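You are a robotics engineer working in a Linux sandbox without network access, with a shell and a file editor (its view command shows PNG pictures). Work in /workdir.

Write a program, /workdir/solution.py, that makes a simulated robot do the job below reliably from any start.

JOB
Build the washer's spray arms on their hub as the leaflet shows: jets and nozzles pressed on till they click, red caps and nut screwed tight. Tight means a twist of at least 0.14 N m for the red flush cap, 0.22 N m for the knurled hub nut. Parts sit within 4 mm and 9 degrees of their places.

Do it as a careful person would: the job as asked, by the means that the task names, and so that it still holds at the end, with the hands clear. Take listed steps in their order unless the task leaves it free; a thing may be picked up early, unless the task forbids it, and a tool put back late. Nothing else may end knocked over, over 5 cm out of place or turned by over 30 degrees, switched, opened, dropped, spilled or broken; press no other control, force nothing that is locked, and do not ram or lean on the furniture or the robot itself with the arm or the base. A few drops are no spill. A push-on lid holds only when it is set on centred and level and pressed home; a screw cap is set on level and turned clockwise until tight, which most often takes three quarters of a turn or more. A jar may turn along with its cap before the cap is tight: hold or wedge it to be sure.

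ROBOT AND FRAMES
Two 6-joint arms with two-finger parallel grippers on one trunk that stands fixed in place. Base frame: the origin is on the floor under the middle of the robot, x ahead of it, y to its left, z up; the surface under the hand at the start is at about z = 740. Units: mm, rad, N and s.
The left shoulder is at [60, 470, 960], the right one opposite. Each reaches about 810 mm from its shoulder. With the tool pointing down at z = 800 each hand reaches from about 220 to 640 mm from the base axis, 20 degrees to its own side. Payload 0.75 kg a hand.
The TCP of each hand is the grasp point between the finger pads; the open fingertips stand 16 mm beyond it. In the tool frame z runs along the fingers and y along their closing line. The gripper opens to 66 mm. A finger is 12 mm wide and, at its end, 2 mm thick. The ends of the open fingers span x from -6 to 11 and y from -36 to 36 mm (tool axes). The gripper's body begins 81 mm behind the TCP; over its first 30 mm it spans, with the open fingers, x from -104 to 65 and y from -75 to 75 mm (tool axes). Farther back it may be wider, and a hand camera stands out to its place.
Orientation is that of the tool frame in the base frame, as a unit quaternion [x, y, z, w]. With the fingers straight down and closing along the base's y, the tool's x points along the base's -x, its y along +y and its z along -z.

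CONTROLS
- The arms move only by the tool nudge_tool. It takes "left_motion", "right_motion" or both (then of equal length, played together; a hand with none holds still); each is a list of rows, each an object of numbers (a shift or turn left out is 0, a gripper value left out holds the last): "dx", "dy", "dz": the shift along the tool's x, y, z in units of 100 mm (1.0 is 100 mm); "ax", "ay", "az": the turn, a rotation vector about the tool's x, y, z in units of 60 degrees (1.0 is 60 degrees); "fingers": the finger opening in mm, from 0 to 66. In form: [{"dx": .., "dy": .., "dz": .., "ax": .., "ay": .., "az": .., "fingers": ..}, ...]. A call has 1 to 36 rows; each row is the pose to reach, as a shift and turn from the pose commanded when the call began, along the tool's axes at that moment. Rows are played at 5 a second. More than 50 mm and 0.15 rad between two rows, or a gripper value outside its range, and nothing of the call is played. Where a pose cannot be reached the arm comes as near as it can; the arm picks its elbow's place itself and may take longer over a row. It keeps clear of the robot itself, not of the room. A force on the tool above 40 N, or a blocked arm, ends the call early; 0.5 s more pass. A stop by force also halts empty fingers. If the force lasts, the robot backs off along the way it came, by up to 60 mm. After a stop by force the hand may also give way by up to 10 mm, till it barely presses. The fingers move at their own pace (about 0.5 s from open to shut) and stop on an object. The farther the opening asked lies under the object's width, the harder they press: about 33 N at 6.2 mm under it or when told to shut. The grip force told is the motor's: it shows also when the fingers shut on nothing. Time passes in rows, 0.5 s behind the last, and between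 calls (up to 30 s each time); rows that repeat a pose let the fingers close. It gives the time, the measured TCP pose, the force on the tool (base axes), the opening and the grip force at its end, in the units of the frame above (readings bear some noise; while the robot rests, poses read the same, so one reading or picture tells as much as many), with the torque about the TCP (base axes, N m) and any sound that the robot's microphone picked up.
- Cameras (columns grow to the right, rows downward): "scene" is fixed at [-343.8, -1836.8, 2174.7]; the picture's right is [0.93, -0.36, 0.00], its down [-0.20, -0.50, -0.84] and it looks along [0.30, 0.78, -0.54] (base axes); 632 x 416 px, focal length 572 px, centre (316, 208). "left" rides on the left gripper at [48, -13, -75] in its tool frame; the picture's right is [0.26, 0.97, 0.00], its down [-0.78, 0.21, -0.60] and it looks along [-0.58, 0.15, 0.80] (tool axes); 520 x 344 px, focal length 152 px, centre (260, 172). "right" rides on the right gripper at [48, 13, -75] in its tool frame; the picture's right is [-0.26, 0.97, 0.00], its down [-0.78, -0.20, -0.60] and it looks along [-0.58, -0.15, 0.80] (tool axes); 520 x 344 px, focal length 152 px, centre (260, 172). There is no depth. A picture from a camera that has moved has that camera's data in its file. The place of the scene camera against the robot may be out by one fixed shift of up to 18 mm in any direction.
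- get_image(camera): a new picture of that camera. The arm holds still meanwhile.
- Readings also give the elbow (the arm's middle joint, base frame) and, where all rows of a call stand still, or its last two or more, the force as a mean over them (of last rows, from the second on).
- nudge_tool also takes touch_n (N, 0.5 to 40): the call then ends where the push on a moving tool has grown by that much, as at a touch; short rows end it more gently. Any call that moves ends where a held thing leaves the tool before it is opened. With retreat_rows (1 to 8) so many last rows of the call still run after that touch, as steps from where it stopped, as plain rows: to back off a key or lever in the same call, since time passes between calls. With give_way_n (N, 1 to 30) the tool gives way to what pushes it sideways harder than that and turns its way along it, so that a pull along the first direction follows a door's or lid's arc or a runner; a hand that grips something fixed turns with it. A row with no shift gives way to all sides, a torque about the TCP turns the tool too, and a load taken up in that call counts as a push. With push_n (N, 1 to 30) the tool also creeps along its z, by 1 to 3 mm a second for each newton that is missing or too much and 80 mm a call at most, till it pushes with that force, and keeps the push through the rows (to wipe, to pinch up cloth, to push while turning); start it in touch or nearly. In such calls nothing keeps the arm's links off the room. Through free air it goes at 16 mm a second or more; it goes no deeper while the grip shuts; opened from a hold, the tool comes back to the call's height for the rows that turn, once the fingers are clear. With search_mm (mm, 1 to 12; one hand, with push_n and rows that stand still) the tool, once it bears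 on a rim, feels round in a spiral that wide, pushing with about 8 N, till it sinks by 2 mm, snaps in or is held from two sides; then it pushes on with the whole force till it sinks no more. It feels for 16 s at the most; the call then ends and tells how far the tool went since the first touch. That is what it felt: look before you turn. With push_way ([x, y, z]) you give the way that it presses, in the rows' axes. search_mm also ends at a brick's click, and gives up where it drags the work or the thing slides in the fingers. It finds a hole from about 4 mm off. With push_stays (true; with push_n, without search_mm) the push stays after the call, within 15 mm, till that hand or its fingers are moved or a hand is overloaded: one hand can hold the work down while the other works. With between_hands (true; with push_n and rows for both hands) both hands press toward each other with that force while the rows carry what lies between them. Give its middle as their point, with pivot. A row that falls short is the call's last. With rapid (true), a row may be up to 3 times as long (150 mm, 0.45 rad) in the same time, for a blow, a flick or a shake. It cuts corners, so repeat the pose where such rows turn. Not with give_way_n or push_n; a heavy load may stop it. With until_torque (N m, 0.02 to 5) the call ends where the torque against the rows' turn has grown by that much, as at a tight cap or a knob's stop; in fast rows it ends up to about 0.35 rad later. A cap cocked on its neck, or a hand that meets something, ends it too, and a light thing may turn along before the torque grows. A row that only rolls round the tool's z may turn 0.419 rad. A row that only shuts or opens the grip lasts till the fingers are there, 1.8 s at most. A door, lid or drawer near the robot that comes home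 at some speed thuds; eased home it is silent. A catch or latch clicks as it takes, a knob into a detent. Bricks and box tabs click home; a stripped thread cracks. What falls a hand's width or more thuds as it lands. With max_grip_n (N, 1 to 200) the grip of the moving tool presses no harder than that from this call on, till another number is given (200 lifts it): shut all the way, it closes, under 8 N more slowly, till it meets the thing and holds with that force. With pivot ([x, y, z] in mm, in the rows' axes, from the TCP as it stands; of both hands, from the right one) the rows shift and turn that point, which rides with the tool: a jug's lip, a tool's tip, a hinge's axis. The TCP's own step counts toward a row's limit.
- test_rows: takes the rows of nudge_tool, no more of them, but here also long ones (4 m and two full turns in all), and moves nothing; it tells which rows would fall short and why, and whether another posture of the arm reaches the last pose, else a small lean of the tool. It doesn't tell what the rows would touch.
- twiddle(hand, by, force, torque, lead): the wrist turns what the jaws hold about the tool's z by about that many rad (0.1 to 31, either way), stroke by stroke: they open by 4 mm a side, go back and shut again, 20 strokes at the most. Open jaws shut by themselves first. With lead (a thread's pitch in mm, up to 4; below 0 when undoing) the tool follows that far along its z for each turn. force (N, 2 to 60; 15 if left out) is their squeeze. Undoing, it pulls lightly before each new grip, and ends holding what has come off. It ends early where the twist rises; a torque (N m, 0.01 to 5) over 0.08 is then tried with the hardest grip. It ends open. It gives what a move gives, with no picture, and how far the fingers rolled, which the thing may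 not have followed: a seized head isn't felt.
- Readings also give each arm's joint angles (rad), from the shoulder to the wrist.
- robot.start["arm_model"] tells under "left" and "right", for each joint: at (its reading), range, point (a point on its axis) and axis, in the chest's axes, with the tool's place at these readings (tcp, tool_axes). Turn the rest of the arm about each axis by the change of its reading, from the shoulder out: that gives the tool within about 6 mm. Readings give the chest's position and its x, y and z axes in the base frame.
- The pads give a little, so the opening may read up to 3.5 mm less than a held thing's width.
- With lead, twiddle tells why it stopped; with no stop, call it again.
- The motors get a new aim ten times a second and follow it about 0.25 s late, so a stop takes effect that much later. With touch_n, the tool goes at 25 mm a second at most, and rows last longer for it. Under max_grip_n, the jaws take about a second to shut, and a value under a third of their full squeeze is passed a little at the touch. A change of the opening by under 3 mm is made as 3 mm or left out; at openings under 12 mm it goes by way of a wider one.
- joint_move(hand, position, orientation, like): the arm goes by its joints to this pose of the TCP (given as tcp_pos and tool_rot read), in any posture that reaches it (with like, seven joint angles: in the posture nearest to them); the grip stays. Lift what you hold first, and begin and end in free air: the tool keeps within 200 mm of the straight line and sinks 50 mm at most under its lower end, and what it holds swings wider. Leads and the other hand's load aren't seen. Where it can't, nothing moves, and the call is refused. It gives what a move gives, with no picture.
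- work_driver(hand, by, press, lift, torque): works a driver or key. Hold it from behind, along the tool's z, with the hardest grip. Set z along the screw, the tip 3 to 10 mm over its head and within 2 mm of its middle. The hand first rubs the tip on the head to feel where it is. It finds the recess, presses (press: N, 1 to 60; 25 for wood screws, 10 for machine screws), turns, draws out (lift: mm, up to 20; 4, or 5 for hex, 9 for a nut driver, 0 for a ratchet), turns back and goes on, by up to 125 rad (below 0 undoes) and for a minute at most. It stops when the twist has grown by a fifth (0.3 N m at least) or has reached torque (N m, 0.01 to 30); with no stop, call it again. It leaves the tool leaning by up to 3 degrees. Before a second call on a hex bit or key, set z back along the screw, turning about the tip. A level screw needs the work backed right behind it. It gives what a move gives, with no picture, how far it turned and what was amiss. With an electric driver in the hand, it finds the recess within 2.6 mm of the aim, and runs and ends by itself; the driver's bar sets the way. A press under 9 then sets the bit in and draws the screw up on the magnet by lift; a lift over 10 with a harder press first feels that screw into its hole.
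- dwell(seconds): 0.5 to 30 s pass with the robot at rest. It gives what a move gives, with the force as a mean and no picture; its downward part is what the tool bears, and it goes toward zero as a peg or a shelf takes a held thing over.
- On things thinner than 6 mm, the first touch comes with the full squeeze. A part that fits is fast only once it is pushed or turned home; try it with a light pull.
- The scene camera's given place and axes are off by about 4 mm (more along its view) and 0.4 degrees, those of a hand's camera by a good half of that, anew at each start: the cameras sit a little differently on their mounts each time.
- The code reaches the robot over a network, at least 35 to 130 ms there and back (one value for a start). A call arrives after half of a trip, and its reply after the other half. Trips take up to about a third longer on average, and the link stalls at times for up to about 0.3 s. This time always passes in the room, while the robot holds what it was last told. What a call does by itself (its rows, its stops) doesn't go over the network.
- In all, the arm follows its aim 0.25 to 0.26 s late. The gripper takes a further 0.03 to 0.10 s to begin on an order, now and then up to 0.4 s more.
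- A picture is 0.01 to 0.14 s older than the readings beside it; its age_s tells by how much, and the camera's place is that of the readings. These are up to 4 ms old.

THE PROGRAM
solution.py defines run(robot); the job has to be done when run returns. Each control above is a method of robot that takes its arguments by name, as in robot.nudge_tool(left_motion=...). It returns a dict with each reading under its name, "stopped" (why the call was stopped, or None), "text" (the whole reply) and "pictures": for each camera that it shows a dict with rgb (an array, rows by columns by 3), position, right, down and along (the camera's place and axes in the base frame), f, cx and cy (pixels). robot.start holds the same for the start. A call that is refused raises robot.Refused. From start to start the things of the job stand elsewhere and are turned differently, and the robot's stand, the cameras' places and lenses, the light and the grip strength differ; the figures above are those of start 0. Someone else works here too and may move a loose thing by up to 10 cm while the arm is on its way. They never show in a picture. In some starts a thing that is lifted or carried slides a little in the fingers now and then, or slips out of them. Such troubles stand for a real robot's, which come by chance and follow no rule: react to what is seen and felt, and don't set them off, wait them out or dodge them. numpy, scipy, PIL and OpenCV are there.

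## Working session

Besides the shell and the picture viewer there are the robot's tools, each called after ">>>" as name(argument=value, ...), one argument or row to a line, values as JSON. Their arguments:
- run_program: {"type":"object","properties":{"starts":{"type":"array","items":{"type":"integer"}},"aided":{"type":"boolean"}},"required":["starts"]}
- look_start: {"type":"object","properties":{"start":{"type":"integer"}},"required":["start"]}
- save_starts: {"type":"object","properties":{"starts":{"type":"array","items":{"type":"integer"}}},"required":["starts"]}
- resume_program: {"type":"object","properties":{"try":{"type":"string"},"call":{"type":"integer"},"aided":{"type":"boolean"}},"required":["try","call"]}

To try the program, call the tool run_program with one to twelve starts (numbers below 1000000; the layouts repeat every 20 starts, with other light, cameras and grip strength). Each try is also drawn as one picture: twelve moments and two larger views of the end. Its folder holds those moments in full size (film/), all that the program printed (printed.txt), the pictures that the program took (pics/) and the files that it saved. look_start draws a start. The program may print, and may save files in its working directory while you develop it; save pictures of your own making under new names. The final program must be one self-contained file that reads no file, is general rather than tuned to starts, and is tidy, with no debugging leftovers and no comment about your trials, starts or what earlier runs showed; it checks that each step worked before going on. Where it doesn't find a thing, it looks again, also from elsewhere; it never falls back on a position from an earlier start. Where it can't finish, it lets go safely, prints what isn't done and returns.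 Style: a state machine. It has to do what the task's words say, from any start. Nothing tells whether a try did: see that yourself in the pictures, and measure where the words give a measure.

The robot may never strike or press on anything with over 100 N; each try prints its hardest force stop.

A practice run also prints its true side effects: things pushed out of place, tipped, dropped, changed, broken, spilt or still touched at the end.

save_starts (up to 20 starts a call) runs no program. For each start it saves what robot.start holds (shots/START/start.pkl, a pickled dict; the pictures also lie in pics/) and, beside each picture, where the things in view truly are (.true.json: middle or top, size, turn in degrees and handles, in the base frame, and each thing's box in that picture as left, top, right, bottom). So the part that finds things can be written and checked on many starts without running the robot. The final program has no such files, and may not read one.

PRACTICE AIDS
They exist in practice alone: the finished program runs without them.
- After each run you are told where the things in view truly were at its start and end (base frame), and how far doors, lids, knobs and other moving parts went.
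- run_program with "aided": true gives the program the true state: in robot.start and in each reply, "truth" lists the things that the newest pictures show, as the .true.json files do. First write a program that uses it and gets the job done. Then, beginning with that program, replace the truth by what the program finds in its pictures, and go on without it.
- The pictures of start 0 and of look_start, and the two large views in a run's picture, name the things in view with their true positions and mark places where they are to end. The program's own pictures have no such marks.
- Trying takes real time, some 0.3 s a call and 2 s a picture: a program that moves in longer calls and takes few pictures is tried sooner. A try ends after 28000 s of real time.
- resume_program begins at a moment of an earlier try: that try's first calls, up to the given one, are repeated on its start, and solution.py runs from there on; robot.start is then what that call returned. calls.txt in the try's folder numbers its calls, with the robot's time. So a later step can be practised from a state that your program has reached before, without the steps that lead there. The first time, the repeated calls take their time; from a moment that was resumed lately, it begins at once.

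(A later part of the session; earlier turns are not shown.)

View /tmp/end_c.png

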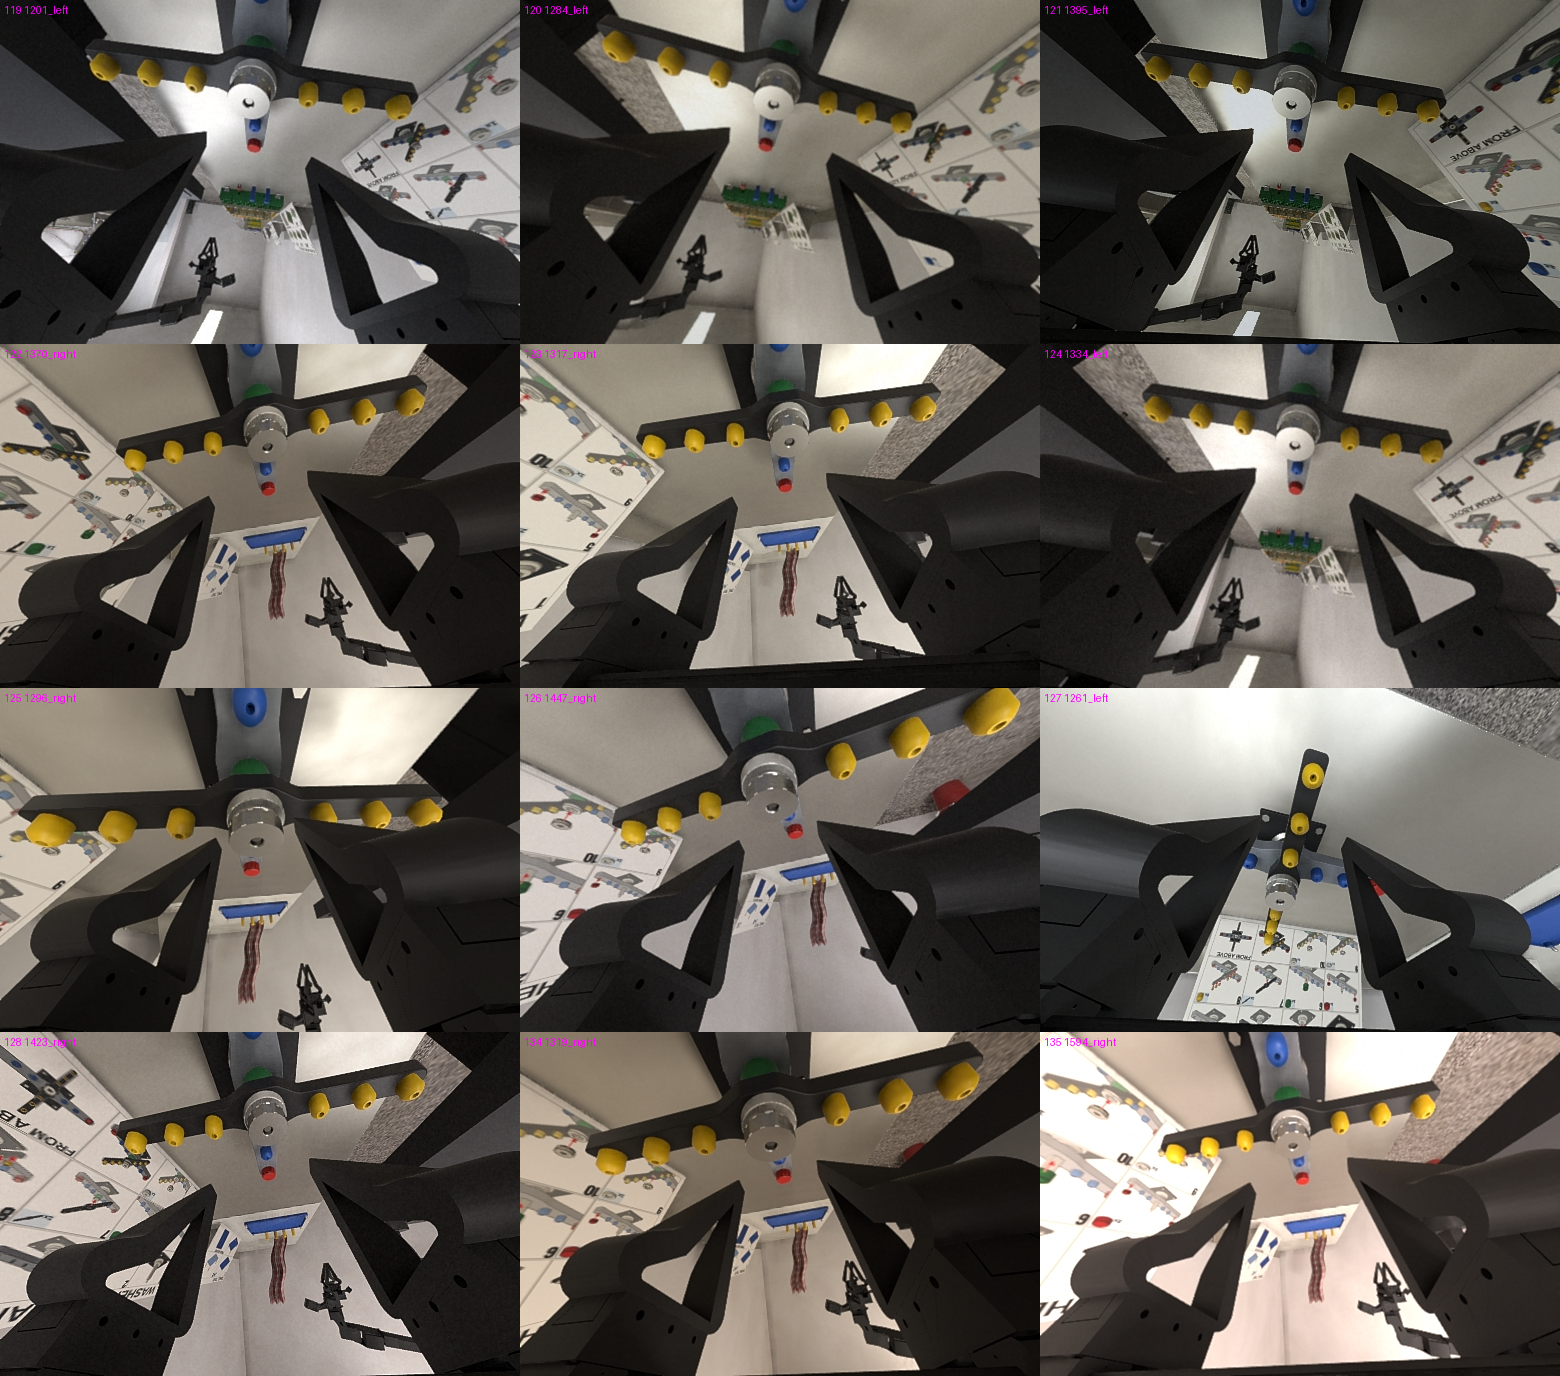

